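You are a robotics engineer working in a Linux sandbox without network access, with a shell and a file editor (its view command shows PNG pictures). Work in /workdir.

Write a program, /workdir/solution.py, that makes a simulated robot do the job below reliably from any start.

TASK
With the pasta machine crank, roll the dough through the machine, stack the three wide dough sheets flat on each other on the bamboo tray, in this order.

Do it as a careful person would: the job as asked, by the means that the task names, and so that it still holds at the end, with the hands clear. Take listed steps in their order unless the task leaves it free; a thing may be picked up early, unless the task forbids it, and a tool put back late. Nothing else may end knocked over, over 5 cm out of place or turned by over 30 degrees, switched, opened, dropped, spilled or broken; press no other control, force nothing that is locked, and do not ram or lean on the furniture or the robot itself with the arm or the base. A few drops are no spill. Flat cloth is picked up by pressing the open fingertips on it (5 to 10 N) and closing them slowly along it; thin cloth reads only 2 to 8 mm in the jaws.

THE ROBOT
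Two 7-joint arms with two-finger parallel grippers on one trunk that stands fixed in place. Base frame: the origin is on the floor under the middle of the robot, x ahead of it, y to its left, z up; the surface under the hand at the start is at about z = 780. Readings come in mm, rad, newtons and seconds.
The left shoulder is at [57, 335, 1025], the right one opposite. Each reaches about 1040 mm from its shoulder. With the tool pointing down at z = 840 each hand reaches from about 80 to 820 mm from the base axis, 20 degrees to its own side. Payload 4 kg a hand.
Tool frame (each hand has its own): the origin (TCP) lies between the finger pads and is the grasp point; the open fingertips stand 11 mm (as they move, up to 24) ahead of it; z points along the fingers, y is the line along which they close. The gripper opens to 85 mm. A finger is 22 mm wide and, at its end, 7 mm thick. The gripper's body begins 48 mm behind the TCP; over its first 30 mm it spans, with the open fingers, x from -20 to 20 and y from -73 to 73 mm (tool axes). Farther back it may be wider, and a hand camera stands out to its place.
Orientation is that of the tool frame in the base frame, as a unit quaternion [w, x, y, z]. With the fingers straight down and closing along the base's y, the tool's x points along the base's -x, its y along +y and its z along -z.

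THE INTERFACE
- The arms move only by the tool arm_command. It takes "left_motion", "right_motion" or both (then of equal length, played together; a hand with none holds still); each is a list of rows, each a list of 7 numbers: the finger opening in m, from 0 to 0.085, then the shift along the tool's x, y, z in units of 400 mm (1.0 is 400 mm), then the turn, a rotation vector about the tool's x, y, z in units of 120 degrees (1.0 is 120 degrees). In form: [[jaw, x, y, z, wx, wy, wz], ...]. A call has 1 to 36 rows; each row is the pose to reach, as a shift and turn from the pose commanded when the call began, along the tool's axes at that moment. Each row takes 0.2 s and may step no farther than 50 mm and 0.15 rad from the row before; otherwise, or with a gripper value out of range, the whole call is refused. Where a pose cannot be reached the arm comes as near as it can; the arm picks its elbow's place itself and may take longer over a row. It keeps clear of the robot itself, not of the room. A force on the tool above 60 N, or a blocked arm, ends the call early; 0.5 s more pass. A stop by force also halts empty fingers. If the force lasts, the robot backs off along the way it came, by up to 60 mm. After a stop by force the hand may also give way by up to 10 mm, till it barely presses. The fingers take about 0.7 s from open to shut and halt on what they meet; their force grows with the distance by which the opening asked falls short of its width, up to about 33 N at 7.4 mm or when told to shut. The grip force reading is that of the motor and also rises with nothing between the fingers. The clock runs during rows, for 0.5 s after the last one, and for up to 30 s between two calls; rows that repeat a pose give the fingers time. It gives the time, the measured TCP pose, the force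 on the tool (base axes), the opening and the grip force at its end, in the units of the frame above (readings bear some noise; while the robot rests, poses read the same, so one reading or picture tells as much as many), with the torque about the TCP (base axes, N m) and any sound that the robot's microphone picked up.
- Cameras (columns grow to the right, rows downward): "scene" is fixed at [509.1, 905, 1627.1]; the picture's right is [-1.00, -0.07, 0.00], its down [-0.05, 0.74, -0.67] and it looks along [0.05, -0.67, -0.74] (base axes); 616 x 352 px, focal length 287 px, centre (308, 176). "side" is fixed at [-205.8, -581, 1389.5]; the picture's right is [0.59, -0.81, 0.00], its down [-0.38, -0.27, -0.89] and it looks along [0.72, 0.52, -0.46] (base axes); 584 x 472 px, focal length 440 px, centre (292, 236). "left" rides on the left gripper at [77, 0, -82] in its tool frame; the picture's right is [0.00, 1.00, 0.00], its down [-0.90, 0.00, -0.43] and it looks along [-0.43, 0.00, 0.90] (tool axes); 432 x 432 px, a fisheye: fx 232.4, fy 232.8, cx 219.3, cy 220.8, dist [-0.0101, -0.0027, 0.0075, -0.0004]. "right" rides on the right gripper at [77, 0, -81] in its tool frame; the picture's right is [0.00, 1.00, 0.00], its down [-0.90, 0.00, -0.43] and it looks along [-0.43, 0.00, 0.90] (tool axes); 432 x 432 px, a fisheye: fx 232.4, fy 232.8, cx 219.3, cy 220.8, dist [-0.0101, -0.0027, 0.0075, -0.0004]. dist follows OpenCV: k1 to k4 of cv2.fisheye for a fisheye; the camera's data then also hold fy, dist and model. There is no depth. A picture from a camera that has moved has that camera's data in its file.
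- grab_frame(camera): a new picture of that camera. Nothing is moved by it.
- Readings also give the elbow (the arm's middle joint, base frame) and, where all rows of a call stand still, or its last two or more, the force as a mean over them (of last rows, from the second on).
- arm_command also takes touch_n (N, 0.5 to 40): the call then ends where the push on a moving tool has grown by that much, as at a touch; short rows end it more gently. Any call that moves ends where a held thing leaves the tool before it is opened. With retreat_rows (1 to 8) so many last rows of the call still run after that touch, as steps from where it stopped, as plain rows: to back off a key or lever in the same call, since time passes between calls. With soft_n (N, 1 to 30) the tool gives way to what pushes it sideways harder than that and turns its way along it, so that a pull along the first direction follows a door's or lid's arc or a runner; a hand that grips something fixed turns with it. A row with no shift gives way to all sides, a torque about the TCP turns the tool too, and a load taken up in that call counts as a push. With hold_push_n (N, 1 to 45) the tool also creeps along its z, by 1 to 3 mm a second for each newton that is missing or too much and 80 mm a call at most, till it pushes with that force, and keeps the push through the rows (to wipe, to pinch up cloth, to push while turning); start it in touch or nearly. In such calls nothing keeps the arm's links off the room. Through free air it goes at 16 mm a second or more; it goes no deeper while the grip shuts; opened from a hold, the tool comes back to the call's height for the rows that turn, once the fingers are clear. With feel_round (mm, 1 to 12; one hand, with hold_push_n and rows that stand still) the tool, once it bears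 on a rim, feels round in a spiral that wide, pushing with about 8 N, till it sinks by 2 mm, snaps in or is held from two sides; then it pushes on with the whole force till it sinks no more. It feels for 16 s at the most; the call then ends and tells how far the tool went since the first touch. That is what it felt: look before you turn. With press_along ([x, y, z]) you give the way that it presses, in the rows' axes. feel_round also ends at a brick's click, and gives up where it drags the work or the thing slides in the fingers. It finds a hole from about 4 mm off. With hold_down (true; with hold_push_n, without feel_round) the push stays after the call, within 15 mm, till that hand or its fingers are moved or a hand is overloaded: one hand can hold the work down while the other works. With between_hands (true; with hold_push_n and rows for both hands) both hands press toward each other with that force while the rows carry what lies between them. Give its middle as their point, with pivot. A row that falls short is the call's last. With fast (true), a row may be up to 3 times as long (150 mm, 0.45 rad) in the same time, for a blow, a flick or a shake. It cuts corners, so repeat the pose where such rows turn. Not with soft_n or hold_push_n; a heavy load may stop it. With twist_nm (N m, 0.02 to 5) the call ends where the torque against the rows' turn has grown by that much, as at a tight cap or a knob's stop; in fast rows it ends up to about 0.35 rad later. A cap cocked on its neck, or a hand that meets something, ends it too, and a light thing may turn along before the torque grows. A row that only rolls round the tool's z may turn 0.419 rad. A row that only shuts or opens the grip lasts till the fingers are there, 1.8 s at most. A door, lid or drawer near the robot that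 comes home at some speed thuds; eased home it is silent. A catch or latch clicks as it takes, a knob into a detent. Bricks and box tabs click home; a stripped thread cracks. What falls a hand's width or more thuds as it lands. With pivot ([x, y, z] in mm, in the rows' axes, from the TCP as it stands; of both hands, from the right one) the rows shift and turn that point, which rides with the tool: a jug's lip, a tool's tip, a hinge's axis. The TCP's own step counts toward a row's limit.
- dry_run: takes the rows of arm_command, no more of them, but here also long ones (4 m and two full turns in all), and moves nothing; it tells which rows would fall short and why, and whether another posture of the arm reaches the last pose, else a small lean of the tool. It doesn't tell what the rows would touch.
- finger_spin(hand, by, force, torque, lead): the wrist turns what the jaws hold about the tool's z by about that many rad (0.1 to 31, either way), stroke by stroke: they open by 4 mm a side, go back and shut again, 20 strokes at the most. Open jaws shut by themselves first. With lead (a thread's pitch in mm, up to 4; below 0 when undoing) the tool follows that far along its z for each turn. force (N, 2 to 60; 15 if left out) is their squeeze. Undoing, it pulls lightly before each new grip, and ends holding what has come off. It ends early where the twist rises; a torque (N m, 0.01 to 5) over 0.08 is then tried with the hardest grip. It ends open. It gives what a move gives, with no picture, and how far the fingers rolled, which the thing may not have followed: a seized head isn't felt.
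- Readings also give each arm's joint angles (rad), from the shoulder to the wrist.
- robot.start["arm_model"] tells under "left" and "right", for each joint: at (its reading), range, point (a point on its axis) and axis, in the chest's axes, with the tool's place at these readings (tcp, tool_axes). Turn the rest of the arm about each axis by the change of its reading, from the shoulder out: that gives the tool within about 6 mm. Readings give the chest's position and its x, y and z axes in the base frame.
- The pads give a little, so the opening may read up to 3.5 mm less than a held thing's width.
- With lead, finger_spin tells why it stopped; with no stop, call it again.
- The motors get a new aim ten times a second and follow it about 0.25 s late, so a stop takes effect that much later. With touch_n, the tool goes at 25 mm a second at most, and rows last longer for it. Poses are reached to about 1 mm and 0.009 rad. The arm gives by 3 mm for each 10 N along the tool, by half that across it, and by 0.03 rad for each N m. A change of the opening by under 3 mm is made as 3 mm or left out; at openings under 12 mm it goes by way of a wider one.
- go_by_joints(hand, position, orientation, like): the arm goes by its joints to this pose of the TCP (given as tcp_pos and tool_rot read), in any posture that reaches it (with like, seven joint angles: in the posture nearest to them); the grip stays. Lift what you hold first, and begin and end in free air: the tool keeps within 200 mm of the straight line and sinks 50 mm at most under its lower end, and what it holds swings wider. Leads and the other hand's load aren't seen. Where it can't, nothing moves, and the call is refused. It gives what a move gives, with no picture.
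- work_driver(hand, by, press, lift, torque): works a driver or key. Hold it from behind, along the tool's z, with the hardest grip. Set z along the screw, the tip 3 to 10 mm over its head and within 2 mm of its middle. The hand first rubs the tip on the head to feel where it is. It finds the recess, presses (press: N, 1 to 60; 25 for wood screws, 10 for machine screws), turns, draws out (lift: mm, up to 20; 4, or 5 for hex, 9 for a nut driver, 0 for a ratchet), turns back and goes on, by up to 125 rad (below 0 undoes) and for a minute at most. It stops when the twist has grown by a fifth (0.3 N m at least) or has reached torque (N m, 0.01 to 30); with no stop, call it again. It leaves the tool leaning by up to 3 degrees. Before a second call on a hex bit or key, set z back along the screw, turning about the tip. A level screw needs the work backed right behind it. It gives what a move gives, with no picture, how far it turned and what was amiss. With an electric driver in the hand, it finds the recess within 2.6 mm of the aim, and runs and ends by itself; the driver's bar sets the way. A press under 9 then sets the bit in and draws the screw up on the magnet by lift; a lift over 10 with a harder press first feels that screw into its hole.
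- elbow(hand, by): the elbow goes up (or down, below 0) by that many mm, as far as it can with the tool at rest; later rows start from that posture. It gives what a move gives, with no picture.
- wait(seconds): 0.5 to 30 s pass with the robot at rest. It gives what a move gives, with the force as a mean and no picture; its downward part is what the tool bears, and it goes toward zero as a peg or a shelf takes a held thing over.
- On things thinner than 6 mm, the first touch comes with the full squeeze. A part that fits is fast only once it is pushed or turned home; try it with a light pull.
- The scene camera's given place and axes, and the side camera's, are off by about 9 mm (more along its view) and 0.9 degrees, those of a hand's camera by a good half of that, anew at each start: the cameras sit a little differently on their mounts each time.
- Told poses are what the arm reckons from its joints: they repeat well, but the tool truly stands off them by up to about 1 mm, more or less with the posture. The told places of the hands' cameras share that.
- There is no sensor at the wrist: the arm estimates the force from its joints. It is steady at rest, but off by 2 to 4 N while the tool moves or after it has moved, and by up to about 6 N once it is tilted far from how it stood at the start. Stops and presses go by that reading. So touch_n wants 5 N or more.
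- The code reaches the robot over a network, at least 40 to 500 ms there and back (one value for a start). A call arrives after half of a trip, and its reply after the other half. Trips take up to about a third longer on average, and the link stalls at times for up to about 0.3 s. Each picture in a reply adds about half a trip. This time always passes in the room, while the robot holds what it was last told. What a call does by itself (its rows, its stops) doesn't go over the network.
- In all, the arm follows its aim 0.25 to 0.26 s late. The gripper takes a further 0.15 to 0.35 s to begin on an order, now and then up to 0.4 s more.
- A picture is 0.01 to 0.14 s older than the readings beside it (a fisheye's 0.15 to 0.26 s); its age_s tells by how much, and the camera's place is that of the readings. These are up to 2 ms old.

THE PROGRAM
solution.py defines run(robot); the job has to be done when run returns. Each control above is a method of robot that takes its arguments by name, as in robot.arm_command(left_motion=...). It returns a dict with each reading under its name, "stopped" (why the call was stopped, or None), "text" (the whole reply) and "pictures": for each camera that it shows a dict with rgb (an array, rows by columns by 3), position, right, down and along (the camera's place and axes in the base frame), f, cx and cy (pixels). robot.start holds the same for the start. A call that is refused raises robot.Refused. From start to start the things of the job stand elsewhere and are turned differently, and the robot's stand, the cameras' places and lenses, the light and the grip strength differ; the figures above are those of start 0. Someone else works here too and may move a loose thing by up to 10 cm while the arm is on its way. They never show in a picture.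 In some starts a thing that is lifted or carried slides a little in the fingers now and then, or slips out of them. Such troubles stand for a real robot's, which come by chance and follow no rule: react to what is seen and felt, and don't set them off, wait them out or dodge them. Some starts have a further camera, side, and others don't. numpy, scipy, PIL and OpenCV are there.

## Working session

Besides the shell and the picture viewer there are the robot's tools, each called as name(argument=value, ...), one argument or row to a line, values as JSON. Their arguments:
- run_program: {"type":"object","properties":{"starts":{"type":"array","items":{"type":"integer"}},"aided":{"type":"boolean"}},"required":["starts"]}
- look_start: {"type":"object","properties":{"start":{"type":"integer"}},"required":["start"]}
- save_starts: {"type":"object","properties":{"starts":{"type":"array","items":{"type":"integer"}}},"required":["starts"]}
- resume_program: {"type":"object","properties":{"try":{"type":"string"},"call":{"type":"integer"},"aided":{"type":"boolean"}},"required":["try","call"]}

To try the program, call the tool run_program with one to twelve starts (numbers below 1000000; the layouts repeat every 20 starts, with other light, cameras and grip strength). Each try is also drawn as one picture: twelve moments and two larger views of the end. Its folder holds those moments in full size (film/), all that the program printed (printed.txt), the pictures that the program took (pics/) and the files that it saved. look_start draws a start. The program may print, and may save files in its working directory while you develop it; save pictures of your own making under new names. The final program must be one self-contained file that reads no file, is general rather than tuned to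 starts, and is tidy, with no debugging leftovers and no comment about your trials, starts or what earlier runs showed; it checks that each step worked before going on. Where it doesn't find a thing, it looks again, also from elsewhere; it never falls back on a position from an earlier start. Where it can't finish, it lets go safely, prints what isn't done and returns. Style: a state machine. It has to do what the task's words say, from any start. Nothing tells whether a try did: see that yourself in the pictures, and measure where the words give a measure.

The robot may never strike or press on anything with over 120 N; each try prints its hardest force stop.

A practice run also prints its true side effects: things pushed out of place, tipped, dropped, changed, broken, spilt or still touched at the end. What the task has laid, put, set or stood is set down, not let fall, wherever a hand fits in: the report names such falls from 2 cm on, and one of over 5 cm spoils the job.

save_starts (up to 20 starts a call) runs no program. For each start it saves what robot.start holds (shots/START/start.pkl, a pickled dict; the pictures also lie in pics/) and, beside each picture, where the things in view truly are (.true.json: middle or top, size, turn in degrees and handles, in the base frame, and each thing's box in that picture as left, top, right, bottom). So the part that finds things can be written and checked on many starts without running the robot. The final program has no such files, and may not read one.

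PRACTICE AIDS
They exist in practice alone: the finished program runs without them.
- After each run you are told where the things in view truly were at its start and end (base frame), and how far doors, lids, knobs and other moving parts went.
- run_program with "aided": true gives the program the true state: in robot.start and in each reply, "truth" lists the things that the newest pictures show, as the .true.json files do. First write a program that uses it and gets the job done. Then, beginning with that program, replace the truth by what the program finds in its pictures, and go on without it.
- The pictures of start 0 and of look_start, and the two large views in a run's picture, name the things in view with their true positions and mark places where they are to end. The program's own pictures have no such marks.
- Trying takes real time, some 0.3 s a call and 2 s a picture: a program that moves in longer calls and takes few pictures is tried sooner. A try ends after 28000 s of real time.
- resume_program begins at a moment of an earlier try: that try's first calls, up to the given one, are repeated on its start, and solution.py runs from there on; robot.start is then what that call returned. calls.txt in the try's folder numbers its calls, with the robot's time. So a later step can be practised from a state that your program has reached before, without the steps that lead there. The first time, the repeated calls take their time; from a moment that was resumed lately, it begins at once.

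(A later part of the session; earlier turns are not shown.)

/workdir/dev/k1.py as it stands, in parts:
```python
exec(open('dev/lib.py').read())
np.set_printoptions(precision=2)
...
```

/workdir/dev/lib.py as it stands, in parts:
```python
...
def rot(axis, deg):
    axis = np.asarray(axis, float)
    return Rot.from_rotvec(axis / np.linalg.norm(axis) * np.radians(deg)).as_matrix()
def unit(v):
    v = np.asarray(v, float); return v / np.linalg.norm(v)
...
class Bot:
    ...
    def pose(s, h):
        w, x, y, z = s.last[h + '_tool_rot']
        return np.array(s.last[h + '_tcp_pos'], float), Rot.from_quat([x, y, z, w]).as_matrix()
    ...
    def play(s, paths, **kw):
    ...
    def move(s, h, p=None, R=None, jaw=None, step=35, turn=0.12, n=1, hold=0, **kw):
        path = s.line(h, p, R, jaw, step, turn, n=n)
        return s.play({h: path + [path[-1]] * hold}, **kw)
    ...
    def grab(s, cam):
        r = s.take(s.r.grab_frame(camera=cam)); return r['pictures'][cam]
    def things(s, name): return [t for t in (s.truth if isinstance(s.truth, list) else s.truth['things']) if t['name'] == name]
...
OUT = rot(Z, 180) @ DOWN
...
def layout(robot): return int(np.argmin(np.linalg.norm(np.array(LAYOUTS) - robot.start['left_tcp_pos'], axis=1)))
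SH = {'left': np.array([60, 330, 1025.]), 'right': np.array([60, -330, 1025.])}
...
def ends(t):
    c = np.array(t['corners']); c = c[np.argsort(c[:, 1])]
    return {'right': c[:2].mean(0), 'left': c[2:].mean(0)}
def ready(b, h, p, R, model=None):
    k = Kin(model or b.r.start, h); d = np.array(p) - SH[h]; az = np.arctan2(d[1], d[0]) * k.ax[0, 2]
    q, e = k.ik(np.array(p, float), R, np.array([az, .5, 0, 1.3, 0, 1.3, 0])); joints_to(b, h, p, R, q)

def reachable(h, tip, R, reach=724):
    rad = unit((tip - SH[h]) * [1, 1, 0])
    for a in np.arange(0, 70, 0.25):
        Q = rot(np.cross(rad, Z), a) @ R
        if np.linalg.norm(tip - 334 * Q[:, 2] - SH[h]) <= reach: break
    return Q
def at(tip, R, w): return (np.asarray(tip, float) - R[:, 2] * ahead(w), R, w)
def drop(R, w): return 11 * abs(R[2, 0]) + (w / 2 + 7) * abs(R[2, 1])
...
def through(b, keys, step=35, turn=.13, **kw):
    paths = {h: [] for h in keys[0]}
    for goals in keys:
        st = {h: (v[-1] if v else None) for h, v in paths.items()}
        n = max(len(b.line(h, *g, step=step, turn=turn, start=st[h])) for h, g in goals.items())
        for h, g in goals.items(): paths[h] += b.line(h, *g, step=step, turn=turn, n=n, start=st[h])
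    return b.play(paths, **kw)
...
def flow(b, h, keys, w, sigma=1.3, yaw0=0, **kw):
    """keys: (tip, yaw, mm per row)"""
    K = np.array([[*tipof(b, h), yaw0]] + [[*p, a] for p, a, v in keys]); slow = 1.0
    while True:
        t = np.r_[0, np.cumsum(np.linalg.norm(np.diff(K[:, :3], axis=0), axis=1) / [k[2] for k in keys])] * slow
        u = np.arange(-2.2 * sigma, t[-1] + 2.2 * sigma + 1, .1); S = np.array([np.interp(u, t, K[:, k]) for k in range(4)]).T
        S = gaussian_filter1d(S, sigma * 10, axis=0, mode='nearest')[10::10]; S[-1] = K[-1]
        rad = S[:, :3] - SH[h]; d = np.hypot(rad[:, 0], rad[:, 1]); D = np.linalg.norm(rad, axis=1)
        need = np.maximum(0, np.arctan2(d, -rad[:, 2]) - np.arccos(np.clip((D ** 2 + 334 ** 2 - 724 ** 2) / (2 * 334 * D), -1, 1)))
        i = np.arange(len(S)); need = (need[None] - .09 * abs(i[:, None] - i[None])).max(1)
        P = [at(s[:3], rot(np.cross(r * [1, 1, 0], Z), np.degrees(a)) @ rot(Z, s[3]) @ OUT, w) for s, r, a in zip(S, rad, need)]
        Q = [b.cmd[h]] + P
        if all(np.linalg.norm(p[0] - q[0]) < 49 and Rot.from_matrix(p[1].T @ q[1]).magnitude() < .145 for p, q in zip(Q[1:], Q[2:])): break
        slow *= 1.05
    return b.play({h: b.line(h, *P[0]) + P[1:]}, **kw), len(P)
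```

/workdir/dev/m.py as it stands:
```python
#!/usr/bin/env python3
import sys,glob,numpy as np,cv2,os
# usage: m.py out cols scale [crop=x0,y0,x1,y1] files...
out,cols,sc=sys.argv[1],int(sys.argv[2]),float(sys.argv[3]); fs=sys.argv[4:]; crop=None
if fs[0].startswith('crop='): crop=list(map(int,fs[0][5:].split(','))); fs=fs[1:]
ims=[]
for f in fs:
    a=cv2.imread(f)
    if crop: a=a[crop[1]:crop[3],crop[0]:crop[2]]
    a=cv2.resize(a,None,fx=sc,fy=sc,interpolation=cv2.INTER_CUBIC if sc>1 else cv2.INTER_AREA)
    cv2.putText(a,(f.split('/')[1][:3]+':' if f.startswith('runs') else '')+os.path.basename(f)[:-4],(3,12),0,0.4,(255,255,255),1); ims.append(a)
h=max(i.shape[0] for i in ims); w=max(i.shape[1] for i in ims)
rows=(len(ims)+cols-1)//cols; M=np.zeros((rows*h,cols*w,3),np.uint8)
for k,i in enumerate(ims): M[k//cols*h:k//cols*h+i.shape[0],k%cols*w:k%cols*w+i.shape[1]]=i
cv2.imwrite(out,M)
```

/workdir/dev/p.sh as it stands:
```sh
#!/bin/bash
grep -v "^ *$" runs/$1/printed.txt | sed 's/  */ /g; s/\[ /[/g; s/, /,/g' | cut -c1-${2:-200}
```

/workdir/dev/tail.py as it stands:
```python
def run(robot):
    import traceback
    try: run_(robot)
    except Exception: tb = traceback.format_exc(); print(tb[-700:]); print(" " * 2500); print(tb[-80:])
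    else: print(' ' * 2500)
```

```bash
cd /workdir && python - <<'EOF'
s=open('dev/lib.py').read()
s=s.replace("if all(np.linalg.norm(p[0] - q[0]) < 49 and Rot.from_matrix(p[1].T @ q[1]).magnitude() < .145 for","f = 3 if kw.get('fast') else 1\n        if all(np.linalg.norm(p[0] - q[0]) < 49 * f and Rot.from_matrix(p[1].T @ q[1]).magnitude() < .145 * f for")
s=s.replace("(need[None] - .09 *","(need[None] - (.2 if kw.get('fast') else .1) *")
open('dev/lib.py','w').write(s)
EOF
cat > dev/e14.py <<'EOF'
VAR = {3: (60, 40, 16, 85, 30), 9: (60, 46, 16, 46, 35), 18: (52, 44, 12, 85, 25), 6: (60, 50, 16, 70, 35), 16: (56, 40, 18, 46, 30)}
def run_(robot):
    b = Bot(robot); h = 'right'; w0, s0, sh, v, pull = VAR[layout(robot)]; print(VAR[layout(robot)]); gap = 3.8
    sheets = sorted(b.things('dough sheet'), key=lambda t: t['centre'][0]); tray = b.things('bamboo tray')[0]
    T = rot(Z, tray['yaw'] + 90); corner = np.array(tray['centre']) + T @ [-210, -175, 0]; corner[2] = 790
    goal0 = corner + T @ [66, 70, 0]; d = unit((goal0 - SH[h]) * [1, 1, 0]); yaw = np.degrees(np.arctan2(d[1], d[0])) - 90; B = rot(Z, yaw) @ OUT
    kmax = 1042 - np.linalg.norm((goal0 - SH[h])[:2]); print('kmax', kmax)
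    park = at([400, 760, 980], rot(Z, 20) @ OUT, 85)
    ready(b, 'left', *park[:2]); ready(b, 'right', [560, -330, 1030], OUT)
    for i, t in enumerate(sheets):
        c = np.array(t['centre']); e = np.array([c[0], ends(t)['right'][1], 780]); tip = e + Y * s0; goal = goal0 + Z * 2.5 * i
        def wg(): l = b.last; return f"{l[h + '_grip_width']}/{l[h + '_grasp_force']}"
        def st(tag):
            l = b.last; s = max([k for k in b.things('dough sheet') if k['centre'][1] > 100] or b.things('dough sheet'), key=lambda k: k['centre'][2])
            k = np.sort((np.array(s['corners']) - goal) @ d)
            print(f"{tag} {wg()} top{s['top_z']-790:.0f} {k.astype(int).tolist()}", (l['stopped'] or '')[11:60], 'SHORT' * ('reach' in l['text']), end=' | ', flush=True); return s
        R = reachable(h, tip + Z * 8, OUT, 731)
        P = lambda w, up: at(tip + sh * Y * min(1, (w0 - w) / (w0 - 8)) + Z * (up + drop(R, 0)), R, w)
        Q = lambda p, w, B=OUT: {h: at(p, reachable(h, p, B), w)}
        through(b, [Q(tip + [-15, 0, 45], w0), {h: P(w0, 7)}], step=30)
        b.move(h, P(w0, -6)[0], R, touch_n=5, step=2); dz = b.pose(h)[0][2] - P(w0, 0)[0][2]
        b.play({h: [P(w, dz) for w in np.r_[np.linspace(w0, 8, int((w0 - 8) / 3.3) + 1)[1:], 8, 8]]}, hold_push_n=5, press_along=list(map(float, -R[2]))); print(); print(wg(), end=' ')
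        b.play({h: [P(8, 4)] * 3}); b.play({h: [P(gap, 4)] * 5}); print(wg(), end=' ')
        tip = tip + sh * Y; Lh = ends(t)['left'][1] - tip[1]
        r, n = flow(b, h, [(tip + [0, k, z], 0, 18) for k, z in [(0, 15), (6, 30), (18, 50), (40, 80)]], gap); print(wg(), f'Lh{Lh:.0f}', end=' ')
        if r['stopped'] or max(k['top_z'] for k in b.things('dough sheet')) < 850: print('LOST'); continue
        Lh += 12; k1 = min(kmax, Lh + 45); t0 = b.last['time']
        keys = [(tip + [0, Lh - 42, Lh], 0, v * .6), ([tip[0] - 20, tip[1] + 230, 1075], yaw * .3, v), ([goal[0] + 70, tip[1] + 520, 1075], yaw * .8, v), (goal + d * k1 + Z * (Lh + 30), yaw, v * .8),
                (goal + d * (k1 - 10) + Z * (Lh + 18), yaw, 12), (goal + d * (Lh - 55) + Z * (Lh - 25), yaw, 22), (goal + d * 40 + Z * 80, yaw, 18)]
        r, n = flow(b, h, keys, gap, **(dict(fast=True) if v > 49 else {})); s = st(f"carry{n} {b.last['time'] - t0:.1f}s"); b.grab('left')
        if s['top_z'] < 850: continue
        flow(b, h, [(goal + d * k + Z * z, yaw, 16) for k, z in [(18, 50), (6, 30), (0, 15), (-2, 9)]], gap, yaw0=yaw); st('laid')
        R = reachable(h, goal + d * 18 + Z * 25, B); yy = R[:, 1] * np.sign(R[:, 1] @ d)
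        N = lambda k, z, w: at(goal + d * k + Z * z + yy * (w / 2 + 7), R, w)
        through(b, [{h: N(-10, 5, gap)}, {h: N(-10, 5, 14)}, {h: N(-10, 5, 26)}, {h: N(-10, 6, 40)}, {h: N(-10, 6, 40)}])
        b.move(h, N(-10, -6, 40)[0], R, touch_n=5, step=2); dz = b.pose(h)[0][2] - N(-10, 0, 40)[0][2]
        b.play({h: [N(-10 - k, dz, 40) for k in np.linspace(0, pull, 9)[1:]]}, hold_push_n=4, press_along=list(map(float, -R[2]))); st(f'spread {dz:.1f}')
        through(b, [{h: N(-10 - pull, 20, 40)}, {h: N(-20 - pull, 55, 40)}], step=12); s = st('free')
        if s['top_z'] > 835: print('STUCK'); b.grab(h); return
        through(b, [Q(np.array([450, 0, 1000.]), 40), Q(np.array([640, c[1] - 30, 950.]), 40)])
        L = lambda k, z, w=0, a=0: {'left': at(goal + d * k + B[:, 0] * a + Z * z, B, w)}
        through(b, [L(50, 110, 85, -15)]); b.grab('left')
        through(b, [L(-12, 30)]); through(b, [L(-12, 2.5), L(-12, 2.5), L(-12, 20)], step=6); through(b, [L(50, 110, 85, -15)]); st('stamped'); b.grab('left')
        through(b, [{'left': park}])
EOF
cat dev/lib.py dev/e14.py dev/tail.py > solution.py
```

```text
(no output)
```

run_program(
  starts=[3,9,18,6,16],
  aided=true,
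)

```text
start 3: the program ran to its end; ended at 174 s after 65 calls; force stops 0; side effects: none; picture: runs/017_start3/film.png
truly, at the start (base frame, mm): pasta machine crank middle [503.0, -445.0, 871.0], turned to -0.0 degrees (shut 0.0, open 360.0); flattened dough piece middle [532.0, -497.0, 901.0]; dough sheet middle [804.0, -226.0, 782.0]; dough sheet middle [740.0, -236.0, 782.0]; dough sheet middle [676.0, -235.0, 782.0]; bamboo tray middle [727.0, 509.0, 796.0], turned -92.0 degrees; purple spatula middle [522.0, -246.0, 784.0], turned -151.0 degrees; dough lump middle [616.0, 124.0, 827.0]; floury dough bowl middle [608.0, 108.0, 827.0], turned -90.0 degrees; plain roller middle [566.0, -498.0, 880.0], turned to -0.0 degrees (shut 0.0, open 360.0); thickness dial middle [668.0, -486.0, 880.0], turned to 45.0 degrees (shut 0.0, open 270.0); right wide noodle roller middle [562.0, -567.0, 887.0], turned to 0.0 degrees (shut 0.0, open 360.0)
truly, at the end (base frame, mm): pasta machine crank middle [503.0, -445.0, 871.0], turned to -0.0 degrees (shut 0.0, open 360.0); flattened dough piece middle [532.0, -497.0, 901.0]; dough sheet middle [593.0, 436.0, 799.0]; dough sheet middle [589.0, 408.0, 796.0]; dough sheet middle [576.0, 406.0, 793.0]; bamboo tray middle [719.0, 498.0, 796.0], turned -91.0 degrees; purple spatula middle [522.0, -246.0, 784.0], turned -151.0 degrees; thickness dial middle [668.0, -486.0, 880.0], turned to 45.0 degrees (shut 0.0, open 270.0); plain roller middle [566.0, -498.0, 880.0], turned to -0.0 degrees (shut 0.0, open 360.0); baking powder lid middle [750.0, -535.0, 884.0], turned 100.0 degrees; bowl of dusting flour middle [320.0, 1010.0, 814.0], turned -90.0 degrees; pepper packet middle [813.0, -476.0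, 820.0]; baking powder tub middle [750.0, -535.0, 835.0], turned 100.0 degrees; steel mixing bowl middle [600.0, 975.0, 842.0], turned -90.0 degrees; right wide noodle roller middle [562.0, -567.0, 887.0], turned to 0.0 degrees (shut 0.0, open 360.0); left fine noodle roller middle [561.0, -585.0, 887.0], turned to 0.0 degrees (shut 0.0, open 360.0)
truly, parts that move: pasta machine crank turns from 0 (shut) to 360 (open) degrees: -0 at the start, -0 to -0 on the way, -0 at the end; plain roller turns from 0 (shut) to 360 (open) degrees: -0 at the start, -0 to -0 on the way, -0 at the end; thickness dial turns from 0 (shut) to 270 (open) degrees: 45 at the start, 45 to 45 on the way, 45 at the end; right wide noodle roller turns from 0 (shut) to 360 (open) degrees: 0 at the start, 0 to 0 on the way, 0 at the end; left fine noodle roller turns from 0 (shut) to 360 (open) degrees: 0 at the start, 0 to 0 on the way, 0 at the end; right fine noodle roller turns from 0 (shut) to 360 (open) degrees: 0 at the start, 0 to 0 on the way, 0 at the end

start 9: the program ran to its end; ended at 164 s after 58 calls; force stops 0; side effects: none; picture: runs/017_start9/film.png
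truly, at the start (base frame, mm): pasta machine crank middle [503.0, -395.0, 871.0], turned to -0.0 degrees (shut 0.0, open 360.0); flattened dough piece middle [532.0, -447.0, 901.0]; dough sheet middle [804.0, -176.0, 782.0]; dough sheet middle [740.0, -186.0, 782.0]; dough sheet middle [676.0, -185.0, 782.0]; bamboo tray middle [672.0, 536.0, 796.0], turned -86.0 degrees; purple spatula middle [522.0, -196.0, 784.0], turned -151.0 degrees; floury dough bowl middle [608.0, 158.0, 827.0], turned -90.0 degrees; dough lump middle [616.0, 174.0, 827.0]; plain roller middle [566.0, -448.0, 880.0], turned to -0.0 degrees (shut 0.0, open 360.0); left wide noodle roller middle [563.0, -500.0, 887.0], turned to 0.0 degrees (shut 0.0, open 360.0); thickness dial middle [668.0, -436.0, 880.0], turned to 45.0 degrees (shut 0.0, open 270.0); right wide noodle roller middle [562.0, -517.0, 887.0], turned to 0.0 degrees (shut 0.0, open 360.0); left fine noodle roller middle [561.0, -535.0, 887.0], turned to 0.0 degrees (shut 0.0, open 360.0); right fine noodle roller middle [560.0, -552.0, 887.0], turned to 0.0 degrees (shut 0.0, open 360.0)
truly, at the end (base frame, mm): pasta machine crank middle [503.0, -395.0, 871.0], turned to -0.0 degrees (shut 0.0, open 360.0); flattened dough piece middle [532.0, -447.0, 901.0]; dough sheet middle [535.0, 419.0, 819.0]; dough sheet middle [537.0, 424.0, 795.0]; dough sheet middle [547.0, 445.0, 792.0]; bamboo tray middle [672.0, 535.0, 796.0], turned -86.0 degrees; dough lump middle [616.0, 174.0, 827.0]; floury dough bowl middle [608.0, 158.0, 827.0], turned -90.0 degrees; rested dough strip middle [808.0, 404.0, 791.0], its own corners [[724.0, 416.0, 791.0], [726.0, 388.0, 791.0], [892.0, 393.0, 790.0], [890.0, 422.0, 791.0]], 100%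 lying open; rested dough strip middle [799.0, 480.0, 791.0], its own corners [[709.0, 488.0, 790.0], [712.0, 457.0, 790.0], [888.0, 473.0, 791.0], [885.0, 504.0, 791.0]], 100% lying open; rested dough strip middle [816.0, 443.0, 791.0], its own corners [[741.0, 451.0, 790.0], [743.0, 426.0, 790.0], [892.0, 435.0, 790.0], [889.0, 461.0, 790.0]], 100% lying open; rested dough strip middle [807.0, 519.0, 791.0], its own corners [[727.0, 528.0, 790.0], [729.0, 502.0, 791.0], [886.0, 510.0, 791.0], [884.0, 536.0, 791.0]], 100% lying open; dough ball middle [797.0, 205.0, 797.0]; bowl of dusting flour middle [320.0, 1060.0, 814.0], turned -90.0 degrees; steel mixing bowl middle [600.0, 1025.0, 842.0], turned -90.0 degrees; rolling pin middle [710.0, 835.0, 808.0], turned 0.0 degrees
truly, parts that move: pasta machine crank turns from 0 (shut) to 360 (open) degrees: -0 at the start, -0 to -0 on the way, -0 at the end; plain roller turns from 0 (shut) to 360 (open) degrees: -0 at the start, -0 to -0 on the way, -0 at the end; left wide noodle roller turns from 0 (shut) to 360 (open) degrees: 0 at the start, 0 to 0 on the way, 0 at the end; thickness dial turns from 0 (shut) to 270 (open) degrees: 45 at the start, 45 to 45 on the way, 45 at the end; right wide noodle roller turns from 0 (shut) to 360 (open) degrees: 0 at the start, 0 to 0 on the way, 0 at the end; left fine noodle roller turns from 0 (shut) to 360 (open) degrees: 0 at the start, 0 to 0 on the way, 0 at the end; right fine noodle roller turns from 0 (shut) to 360 (open) degrees: 0 at the start, 0 to 0 on the way, 0 at the end

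start 18: the program ran to its end; ended at 169 s after 58 calls; force stops 0; side effects: dough sheet is still touched; picture: runs/017_start18/film.png
truly, at the start (base frame, mm): pasta machine crank middle [503.0, -595.0, 871.0], turned to -0.0 degrees (shut 0.0, open 360.0); flattened dough piece middle [532.0, -647.0, 901.0]; dough sheet middle [804.0, -376.0, 782.0]; dough sheet middle [740.0, -385.0, 782.0]; dough sheet middle [676.0, -385.0, 782.0]; bamboo tray middle [680.0, 353.0, 796.0], turned -87.0 degrees; dough lump middle [616.0, -26.0, 827.0]; floury dough bowl middle [608.0, -42.0, 827.0], turned -90.0 degrees; purple spatula middle [522.0, -396.0, 784.0], turned -151.0 degrees; plain roller middle [566.0, -648.0, 880.0], turned to -0.0 degrees (shut 0.0, open 360.0); left wide noodle roller middle [563.0, -699.0, 887.0], turned to 0.0 degrees (shut 0.0, open 360.0); thickness dial middle [668.0, -636.0, 880.0], turned to 45.0 degrees (shut 0.0, open 270.0); right wide noodle roller middle [562.0, -716.0, 887.0], turned to 0.0 degrees (shut 0.0, open 360.0); dough ball middle [797.0, 5.0, 797.0]; left fine noodle roller middle [561.0, -735.0, 887.0], turned to 0.0 degrees (shut 0.0, open 360.0); right fine noodle roller middle [560.0, -752.0, 887.0], turned to 0.0 degrees (shut 0.0, open 360.0)
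truly, at the end (base frame, mm): pasta machine crank middle [503.0, -595.0, 871.0], turned to -0.0 degrees (shut 0.0, open 360.0); flattened dough piece middle [532.0, -647.0, 901.0]; dough sheet middle [544.0, 259.0, 841.0]; dough sheet middle [552.0, 260.0, 795.0]; dough sheet middle [556.0, 262.0, 792.0]; bamboo tray middle [680.0, 353.0, 796.0], turned -87.0 degrees; bowl of dusting flour middle [320.0, 860.0, 814.0], turned -90.0 degrees; steel mixing bowl middle [600.0, 825.0, 842.0], turned -90.0 degrees; dough lump middle [616.0, -26.0, 827.0]; floury dough bowl middle [608.0, -42.0, 827.0], turned -90.0 degrees; rested dough strip middle [812.0, 218.0, 791.0], its own corners [[729.0, 233.0, 791.0], [730.0, 204.0, 791.0], [895.0, 205.0, 790.0], [895.0, 234.0, 791.0]], 100% lying open; rested dough strip middle [805.0, 294.0, 791.0], its own corners [[715.0, 305.0, 790.0], [718.0, 274.0, 790.0], [894.0, 284.0, 791.0], [892.0, 315.0, 791.0]], 100% lying open; rested dough strip middle [822.0, 257.0, 791.0], its own corners [[746.0, 267.0, 790.0], [748.0, 241.0, 790.0], [897.0, 247.0, 790.0], [895.0, 273.0, 790.0]], 100% lying open; rested dough strip middle [814.0, 332.0, 791.0], its own corners [[735.0, 345.0, 790.0], [736.0, 318.0, 791.0], [894.0, 321.0, 791.0], [892.0, 348.0, 791.0]], 100% lying open; dough ball middle [797.0, 5.0, 797.0]; rolling pin middle [710.0, 635.0, 808.0], turned 0.0 degrees
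truly, parts that move: pasta machine crank turns from 0 (shut) to 360 (open) degrees: -0 at the start, -0 to -0 on the way, -0 at the end; plain roller turns from 0 (shut) to 360 (open) degrees: -0 at the start, -0 to -0 on the way, -0 at the end; left wide noodle roller turns from 0 (shut) to 360 (open) degrees: 0 at the start, 0 to 0 on the way, 0 at the end; thickness dial turns from 0 (shut) to 270 (open) degrees: 45 at the start, 45 to 45 on the way, 45 at the end; right wide noodle roller turns from 0 (shut) to 360 (open) degrees: 0 at the start, 0 to 0 on the way, 0 at the end; left fine noodle roller turns from 0 (shut) to 360 (open) degrees: 0 at the start, 0 to 0 on the way, 0 at the end; right fine noodle roller turns from 0 (shut) to 360 (open) degrees: 0 at the start, 0 to 0 on the way, 0 at the end; kitchen scale tare button slides from 0 (shut) to 2 (open) mm: -0 at the start, -0 to -0 on the way, -0 at the end

start 6: the program ran to its end; ended at 94 s after 37 calls; force stops 0; side effects: dough sheet is still touched; picture: runs/017_start6/film.png
truly, at the start (base frame, mm): pasta machine crank middle [503.0, -495.0, 871.0], turned to -0.0 degrees (shut 0.0, open 360.0); flattened dough piece middle [532.0, -547.0, 901.0]; dough sheet middle [804.0, -276.0, 782.0]; dough sheet middle [740.0, -286.0, 782.0]; dough sheet middle [676.0, -285.0, 782.0]; bamboo tray middle [599.0, 461.0, 796.0], turned -89.0 degrees; dough lump middle [616.0, 74.0, 827.0]; floury dough bowl middle [608.0, 58.0, 827.0], turned -90.0 degrees; purple spatula middle [522.0, -296.0, 784.0], turned -151.0 degrees; rested dough strip middle [727.0, 322.0, 791.0], its own corners [[644.0, 339.0, 791.0], [644.0, 310.0, 791.0], [810.0, 305.0, 790.0], [810.0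, 334.0, 791.0]], 100% lying open; plain roller middle [566.0, -548.0, 880.0], turned to -0.0 degrees (shut 0.0, open 360.0); rested dough strip middle [738.0, 360.0, 791.0], its own corners [[663.0, 372.0, 790.0], [664.0, 347.0, 790.0], [812.0, 348.0, 790.0], [812.0, 373.0, 790.0]], 100% lying open; dough ball middle [797.0, 105.0, 797.0]; rested dough strip middle [722.0, 398.0, 791.0], its own corners [[633.0, 411.0, 790.0], [634.0, 380.0, 791.0], [811.0, 385.0, 791.0], [810.0, 416.0, 791.0]], 100% lying open; thickness dial middle [668.0, -536.0, 880.0], turned to 45.0 degrees (shut 0.0, open 270.0); dough ball middle [811.0, 57.0, 797.0]
truly, at the end (base frame, mm): pasta machine crank middle [503.0, -495.0, 871.0], turned to -0.0 degrees (shut 0.0, open 360.0); flattened dough piece middle [532.0, -547.0, 901.0]; dough sheet middle [804.0, -276.0, 782.0]; dough sheet middle [461.0, 361.0, 834.0]; dough sheet middle [460.0, 358.0, 792.0]; bamboo tray middle [599.0, 461.0, 796.0], turned -89.0 degrees; bowl of dusting flour middle [320.0, 960.0, 814.0], turned -90.0 degrees; rested dough strip middle [727.0, 322.0, 791.0], its own corners [[644.0, 339.0, 791.0], [644.0, 310.0, 791.0], [810.0, 305.0, 790.0], [810.0, 334.0, 791.0]], 100% lying open; steel mixing bowl middle [600.0, 925.0, 842.0], turned -90.0 degrees; rested dough strip middle [722.0, 398.0, 791.0], its own corners [[633.0, 411.0, 790.0], [634.0, 380.0, 790.0], [811.0, 385.0, 791.0], [810.0, 416.0, 791.0]], 100% lying open; dough lump middle [616.0, 74.0, 827.0]; rested dough strip middle [738.0, 360.0, 791.0], its own corners [[663.0, 372.0, 790.0], [664.0, 347.0, 790.0], [812.0, 348.0, 790.0], [812.0, 373.0, 790.0]], 100% lying open; floury dough bowl middle [608.0, 58.0, 827.0], turned -90.0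 degrees; rested dough strip middle [733.0, 436.0, 791.0], its own corners [[654.0, 450.0, 790.0], [654.0, 423.0, 791.0], [812.0, 422.0, 791.0], [811.0, 449.0, 791.0]], 100% lying open; rolling pin middle [710.0, 735.0, 808.0], turned 0.0 degrees; dough ball middle [797.0, 105.0, 797.0]
truly, parts that move: pasta machine crank turns from 0 (shut) to 360 (open) degrees: -0 at the start, -0 to -0 on the way, -0 at the end; plain roller turns from 0 (shut) to 360 (open) degrees: -0 at the start, -0 to -0 on the way, -0 at the end; thickness dial turns from 0 (shut) to 270 (open) degrees: 45 at the start, 45 to 45 on the way, 45 at the end; left wide noodle roller turns from 0 (shut) to 360 (open) degrees: 0 at the start, 0 to 0 on the way, 0 at the end; right wide noodle roller turns from 0 (shut) to 360 (open) degrees: 0 at the start, 0 to 0 on the way, 0 at the end; kitchen scale tare button slides from 0 (shut) to 2 (open) mm: -0 at the start, -0 to -0 on the way, -0 at the end; left fine noodle roller turns from 0 (shut) to 360 (open) degrees: 0 at the start, 0 to 0 on the way, 0 at the end; right fine noodle roller turns from 0 (shut) to 360 (open) degrees: 0 at the start, 0 to 0 on the way, 0 at the end

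start 16: the program ran to its end; ended at 178 s after 68 calls; force stops 0; side effects: none; picture: runs/017_start16/film.png
truly, at the start (base frame, mm): pasta machine crank middle [503.0, -495.0, 871.0], turned to -0.0 degrees (shut 0.0, open 360.0); flattened dough piece middle [532.0, -547.0, 901.0]; dough sheet middle [804.0, -276.0, 782.0]; dough sheet middle [740.0, -286.0, 782.0]; dough sheet middle [676.0, -285.0, 782.0]; bamboo tray middle [662.0, 468.0, 796.0], turned -88.0 degrees; purple spatula middle [522.0, -296.0, 784.0], turned -151.0 degrees; dough lump middle [616.0, 74.0, 827.0]; floury dough bowl middle [608.0, 58.0, 827.0], turned -90.0 degrees; plain roller middle [566.0, -548.0, 880.0], turned to -0.0 degrees (shut 0.0, open 360.0); thickness dial middle [668.0, -536.0, 880.0], turned to 45.0 degrees (shut 0.0, open 270.0); left wide noodle roller middle [563.0, -600.0, 887.0], turned to 0.0 degrees (shut 0.0, open 360.0); right wide noodle roller middle [562.0, -617.0, 887.0], turned to 0.0 degrees (shut 0.0, open 360.0); left fine noodle roller middle [561.0, -635.0, 887.0], turned to 0.0 degrees (shut 0.0, open 360.0); right fine noodle roller middle [560.0, -652.0, 887.0], turned to 0.0 degrees (shut 0.0, open 360.0)
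truly, at the end (base frame, mm): pasta machine crank middle [503.0, -495.0, 871.0], turned to -0.0 degrees (shut 0.0, open 360.0); flattened dough piece middle [532.0, -547.0, 901.0]; dough sheet middle [539.0, 395.0, 799.0]; dough sheet middle [538.0, 384.0, 794.0]; dough sheet middle [535.0, 387.0, 792.0]; bamboo tray middle [662.0, 468.0, 796.0], turned -88.0 degrees; purple spatula middle [522.0, -296.0, 784.0], turned -151.0 degrees; thickness dial middle [668.0, -536.0, 880.0], turned to 45.0 degrees (shut 0.0, open 270.0); plain roller middle [566.0, -548.0, 880.0], turned to -0.0 degrees (shut 0.0, open 360.0); bowl of dusting flour middle [320.0, 960.0, 814.0], turned -90.0 degrees; steel mixing bowl middle [600.0, 925.0, 842.0], turned -90.0 degrees; baking powder lid middle [750.0, -585.0, 884.0], turned 100.0 degrees; left wide noodle roller middle [563.0, -600.0, 887.0], turned to 0.0 degrees (shut 0.0, open 360.0); pepper packet middle [813.0, -526.0, 820.0]; baking powder tub middle [750.0, -585.0, 835.0], turned 100.0 degrees; right wide noodle roller middle [562.0, -617.0, 887.0], turned to 0.0 degrees (shut 0.0, open 360.0)
truly, parts that move: pasta machine crank turns from 0 (shut) to 360 (open) degrees: -0 at the start, -0 to -0 on the way, -0 at the end; plain roller turns from 0 (shut) to 360 (open) degrees: -0 at the start, -0 to -0 on the way, -0 at the end; thickness dial turns from 0 (shut) to 270 (open) degrees: 45 at the start, 45 to 45 on the way, 45 at the end; left wide noodle roller turns from 0 (shut) to 360 (open) degrees: 0 at the start, 0 to 0 on the way, 0 at the end; right wide noodle roller turns from 0 (shut) to 360 (open) degrees: 0 at the start, 0 to 0 on the way, 0 at the end; left fine noodle roller turns from 0 (shut) to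 360 (open) degrees: 0 at the start, 0 to 0 on the way, 0 at the end; right fine noodle roller turns from 0 (shut) to 360 (open) degrees: 0 at the start, 0 to 0 on the way, 0 at the end; kitchen scale tare button slides from 0 (shut) to 2 (open) mm: -0 at the start, -0 to -0 on the way, -0 at the end
```

```bash
cd /workdir; for s in 3 9 18 6 16; do echo == $s; dev/p.sh 017_start$s 330 | grep -v '^\['; done
```

```text
== 3
(60,40,16,85,30)
kmax 138.64303148503654
5.1/2.0 3.1/1.2 3.1/1.0 Lh134 carry26 6.4s 3.1/1.0 top86 [34,37,103,160] | laid 3.1/0.6 top19 [-24,-14,102,148] | spread -4.1 39.1/0.1 top17 [-40,-25,88,139] | free 40.1/0.0 top17 [-52,-34,77,127] | stamped 40.1/0.2 top17 [-52,-34,77,127] | 
6.1/2.4 4.1/0.2 4.4/1.5 Lh135 carry26 6.2s 3.7/1.0 top92 [32,44,134,141] | laid 3.7/1.1 top26 [-11,3,134,140] | spread -1.6 39.4/0.0 top30 [-32,-8,122,126] | free 40.5/0.0 top27 [-42,-25,112,114] | stamped 40.5/0.1 top26 [-42,-25,112,114] | 
6.1/2.0 3.7/2.8 3.1/2.5 Lh129 carry26 6.3s 3.1/2.1 top100 [27,42,116,136] | laid 3.1/0.9 top31 [-15,-4,115,135] | spread -0.7 40.5/0.1 top28 [-29,-14,106,126] | free 40.1/0.0 top28 [-27,-12,106,126] | stamped 40.1/0.0 top20 [-27,-8,107,126] | 
== 9
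(60,46,16,46,35)
kmax 152.85173790915326
6.5/1.1 4.1/0.3 4.1/0.9 Lh128 carry35 7.8s 4.1/1.2 top93 [34,36,134,148] | laid 4.1/0.5 top24 [-10,-10,134,148] | spread -1.4 40.5/0.0 top23 [-7,-7,134,148] | free 40.5/0.1 top23 [-7,-7,134,148] | stamped 40.5/0.1 top16 [0,2,134,148] | 
5.3/2.8 3.6/1.4 3.6/1.7 Lh129 carry36 8.0s 3.6/1.5 top94 [34,37,136,136] | laid 3.6/0.8 top27 [-25,-19,136,136] | spread 1.9 40.5/0.1 top19 [-57,-37,135,136] | free 40.5/0.0 top19 [-54,-35,135,136] | stamped 40.5/0.0 top14 [-55,-35,135,136] | 
6.8/1.2 4.1/0.0 3.6/0.6 Lh123 carry36 8.1s 4.4/3.4 top94 [20,26,125,146] | laid 4.4/3.0 top23 [-28,-25,124,143] | spread 2.1 40.0/0.0 top18 [-60,-56,101,120] | free 40.5/0.0 top74 [-72,-71,83,105] | STUCK
== 18
(52,44,12,85,25)
kmax 295.25993433431336
5.5/1.3 3.5/0.7 3.5/1.7 Lh134 carry28 6.6s 3.5/0.3 top91 [27,34,148,162] | laid 3.5/1.5 top21 [-31,-14,154,162] | spread 1.7 40.9/0.0 top13 [-47,-28,152,160] | free 40.0/0.1 top13 [-45,-27,152,160] | stamped 40.0/0.0 top7 [-47,-28,152,160] | 
5.5/1.5 3.5/0.9 3.5/0.8 Lh134 carry28 6.5s 3.5/1.3 top96 [18,32,137,147] | laid 3.5/1.5 top26 [-29,-24,144,147] | spread 1.9 40.9/0.1 top19 [-42,-32,139,142] | free 40.0/0.0 top20 [-40,-31,139,142] | stamped 40.0/0.1 top12 [-37,-32,139,142] | 
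6.4/1.2 2.0/0.1 2.0/0.1 Lh130 carry28 7.8s 4.1/2.3 top103 [24,37,108,128] | laid 4.1/0.2 top30 [-15,-4,110,128] | spread -5.3 40.9/0.1 top25 [-27,-13,100,119] | free 40.3/0.1 top88 [-29,-17,67,89] | STUCK
== 6
(60,50,16,70,35)
kmax 251.6395872628574
7.1/0.9 4.1/0.3 4.1/0.7 Lh124 carry30 6.6s 4.1/0.5 top100 [40,41,129,141] | laid 4.1/0.1 top29 [-10,-7,129,141] | spread 2.2 40.8/0.1 top24 [-34,-25,116,130] | free 40.5/0.0 top24 [-31,-25,116,130] | stamped 40.5/0.1 top12 [-31,-26,116,130] | 
6.1/0.5 4.1/0.3 4.4/0.3 Lh125 carry31 7.2s 4.8/4.6 top93 [19,26,138,139] | laid 5.1/5.9 top23 [-29,-7,127,138] | spread 1.7 39.4/0.0 top26 [-55,-46,134,136] | free 39.1/0.0 top83 [-71,-53,101,102] | STUCK
== 16
(56,40,18,46,30)
kmax 213.3794875663216
7.2/1.1 3.6/2.8 3.2/2.3 Lh132 carry39 9.4s 3.2/1.8 top92 [25,35,153,166] | laid 3.2/1.4 top22 [-28,-14,158,164] | spread 1.7 40.7/0.1 top17 [-45,-19,158,164] | free 40.3/0.0 top17 [-42,-19,158,164] | stamped 40.0/0.1 top11 [-46,-23,158,164] | 
6.8/1.3 3.6/0.4 4.0/0.8 Lh133 carry39 9.2s 4.0/0.7 top96 [29,32,151,153] | laid 4.0/1.3 top26 [-13,-10,149,151] | spread 1.2 40.7/0.0 top22 [-28,-26,142,144] | free 39.6/0.0 top22 [-26,-24,142,144] | stamped 39.6/0.0 top13 [-25,-18,142,144] | 
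6.8/0.3 4.0/0.1 3.6/0.5 Lh127 carry39 9.3s 3.6/1.0 top99 [30,39,125,147] | laid 3.6/1.2 top30 [-15,-8,122,144] | spread 0.2 41.8/0.1 top29 [-20,-16,117,139] | free 40.0/0.1 top28 [-18,-13,117,139] | stamped 40.0/0.1 top17 [-16,-11,117,139] | 
```

```bash
cd /workdir && python dev/m.py /tmp/a.png 6 1.0 crop=60,90,380,280 $(for s in 3 9 18 6 16; do ls runs/017_start$s/pics/0*_{left,right}.png | grep -v 000_ | sort | awk '(NR%3!=1)'; done)
```

```text
(no output)
```

View /tmp/a.png

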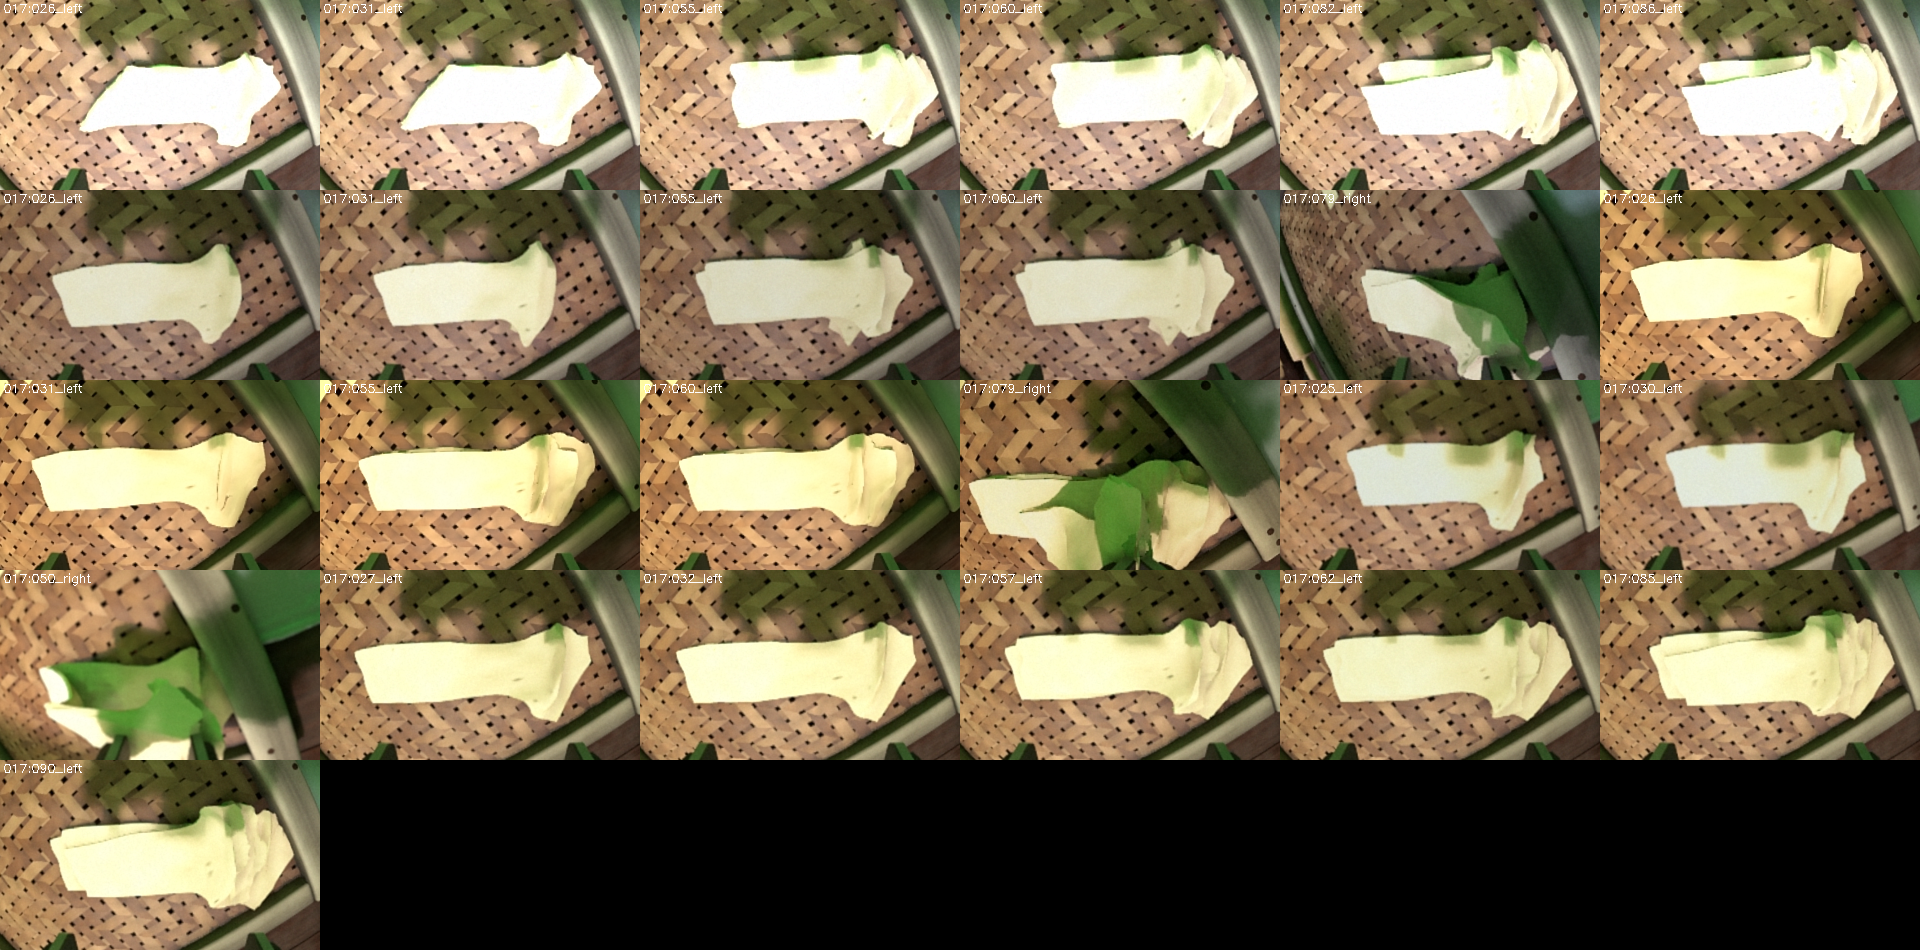

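```bash
cd /workdir
cat > dev/cam.py <<'EOF'
import json, numpy as np, cv2
def load(f):
    c = json.load(open(f[:-4] + '.json')); c['rgb'] = cv2.imread(f)[..., ::-1].copy(); return c
def project(c, P):
    Q = (np.asarray(P, float) - c['position']) @ np.array([c['right'], c['down'], c['along']]).T
    if c.get('dist') is not None:
        r = np.hypot(Q[..., 0], Q[..., 1]) + 1e-9; th = np.arctan2(r, Q[..., 2]); k = c['dist']; s = th * (1 + k[0]*th**2 + k[1]*th**4 + k[2]*th**6 + k[3]*th**8) / r
    else: s = 1 / Q[..., 2]
    return np.stack([c['cx'] + c['f'] * s * Q[..., 0], c['cy'] + c.get('fy', c['f']) * s * Q[..., 1]], -1)
def ortho(c, x0, x1, y0, y1, z, s=1.0):
    x, y = np.meshgrid(np.arange(x1, x0, -s), np.arange(y1, y0, -s), indexing='ij')
    uv = project(c, np.stack([x, y, 0 * x + z], -1)).astype('f4')
    return cv2.remap(c['rgb'], uv[..., 0], uv[..., 1], cv2.INTER_LINEAR)
def grid(ims, cols, out):
    h = max(i.shape[0] for i in ims); w = max(i.shape[1] for i in ims); M = np.zeros((-(-len(ims) // cols) * h, cols * w, 3), np.uint8)
    for k, i in enumerate(ims): M[k//cols*h:k//cols*h+i.shape[0], k%cols*w:k%cols*w+i.shape[1]] = i
    cv2.imwrite(out, M[..., ::-1])
EOF
cat runs/017_start18/pics/026_left.json; python - <<'EOF'
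import sys; sys.path.insert(0,'dev')
from cam import *
for f in ['3/pics/031','9/pics/031','18/pics/031','6/pics/030','16/pics/032']:
    c=load(f'runs/017_start{f}_left.png'); p=c['position']; o=ortho(c,p[0]-220,p[0]+100,p[1]-120,p[1]+200,793).astype(float)
    m=((o[...,1]>0.93*o[...,0])&(o[...,1]>150)).astype('u1'); m=cv2.morphologyEx(m,cv2.MORPH_OPEN,np.ones((5,5)))
    n,l,st,ce=cv2.connectedComponentsWithStats(m); print(f,st[l[160,160],4])
c=load('runs/014_start16/pics/027_left.png'); o=ortho(c,690,860,-400,-150,782).astype(float)
m=(o[...,1]>140).astype('u1'); print(cv2.connectedComponentsWithStats(cv2.morphologyEx(m,cv2.MORPH_OPEN,np.ones((5,5))))[2])
EOF
python dev/m.py /tmp/a.png 3 2.2 crop=110,130,340,330 runs/017_start9/pics/079_right.png runs/017_start18/pics/079_right.png runs/017_start6/pics/050_right.png runs/016_start16/pics/035_right.png runs/016_start5/pics/060_right.png $(ls runs/016_start11/pics/*right.png | tail -1)
```

```text
{"position": [620.2, 238.1, 990.1], "right": [-0.6452, -0.7641, 0.002], "down": [-0.6889, 0.5828, 0.4309], "along": [-0.3305, 0.2766, -0.9024], "f": 232.4, "cx": 219.3, "cy": 220.8, "fy": 232.8, "dist": [-0.0101, -0.0027, 0.0075, -0.0004], "model": "fisheye", "age_s": 0.215}3/pics/031 9935
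9/pics/031 10121
18/pics/031 10589
6/pics/030 10889
16/pics/032 13132
[[    0     0   250   170 21316]
 [   18    19   205    64 10435]
 [    6    74     5     6    30]
 [    0    81    52    89  2531]
 [   26    84   158    62  8188]]
```

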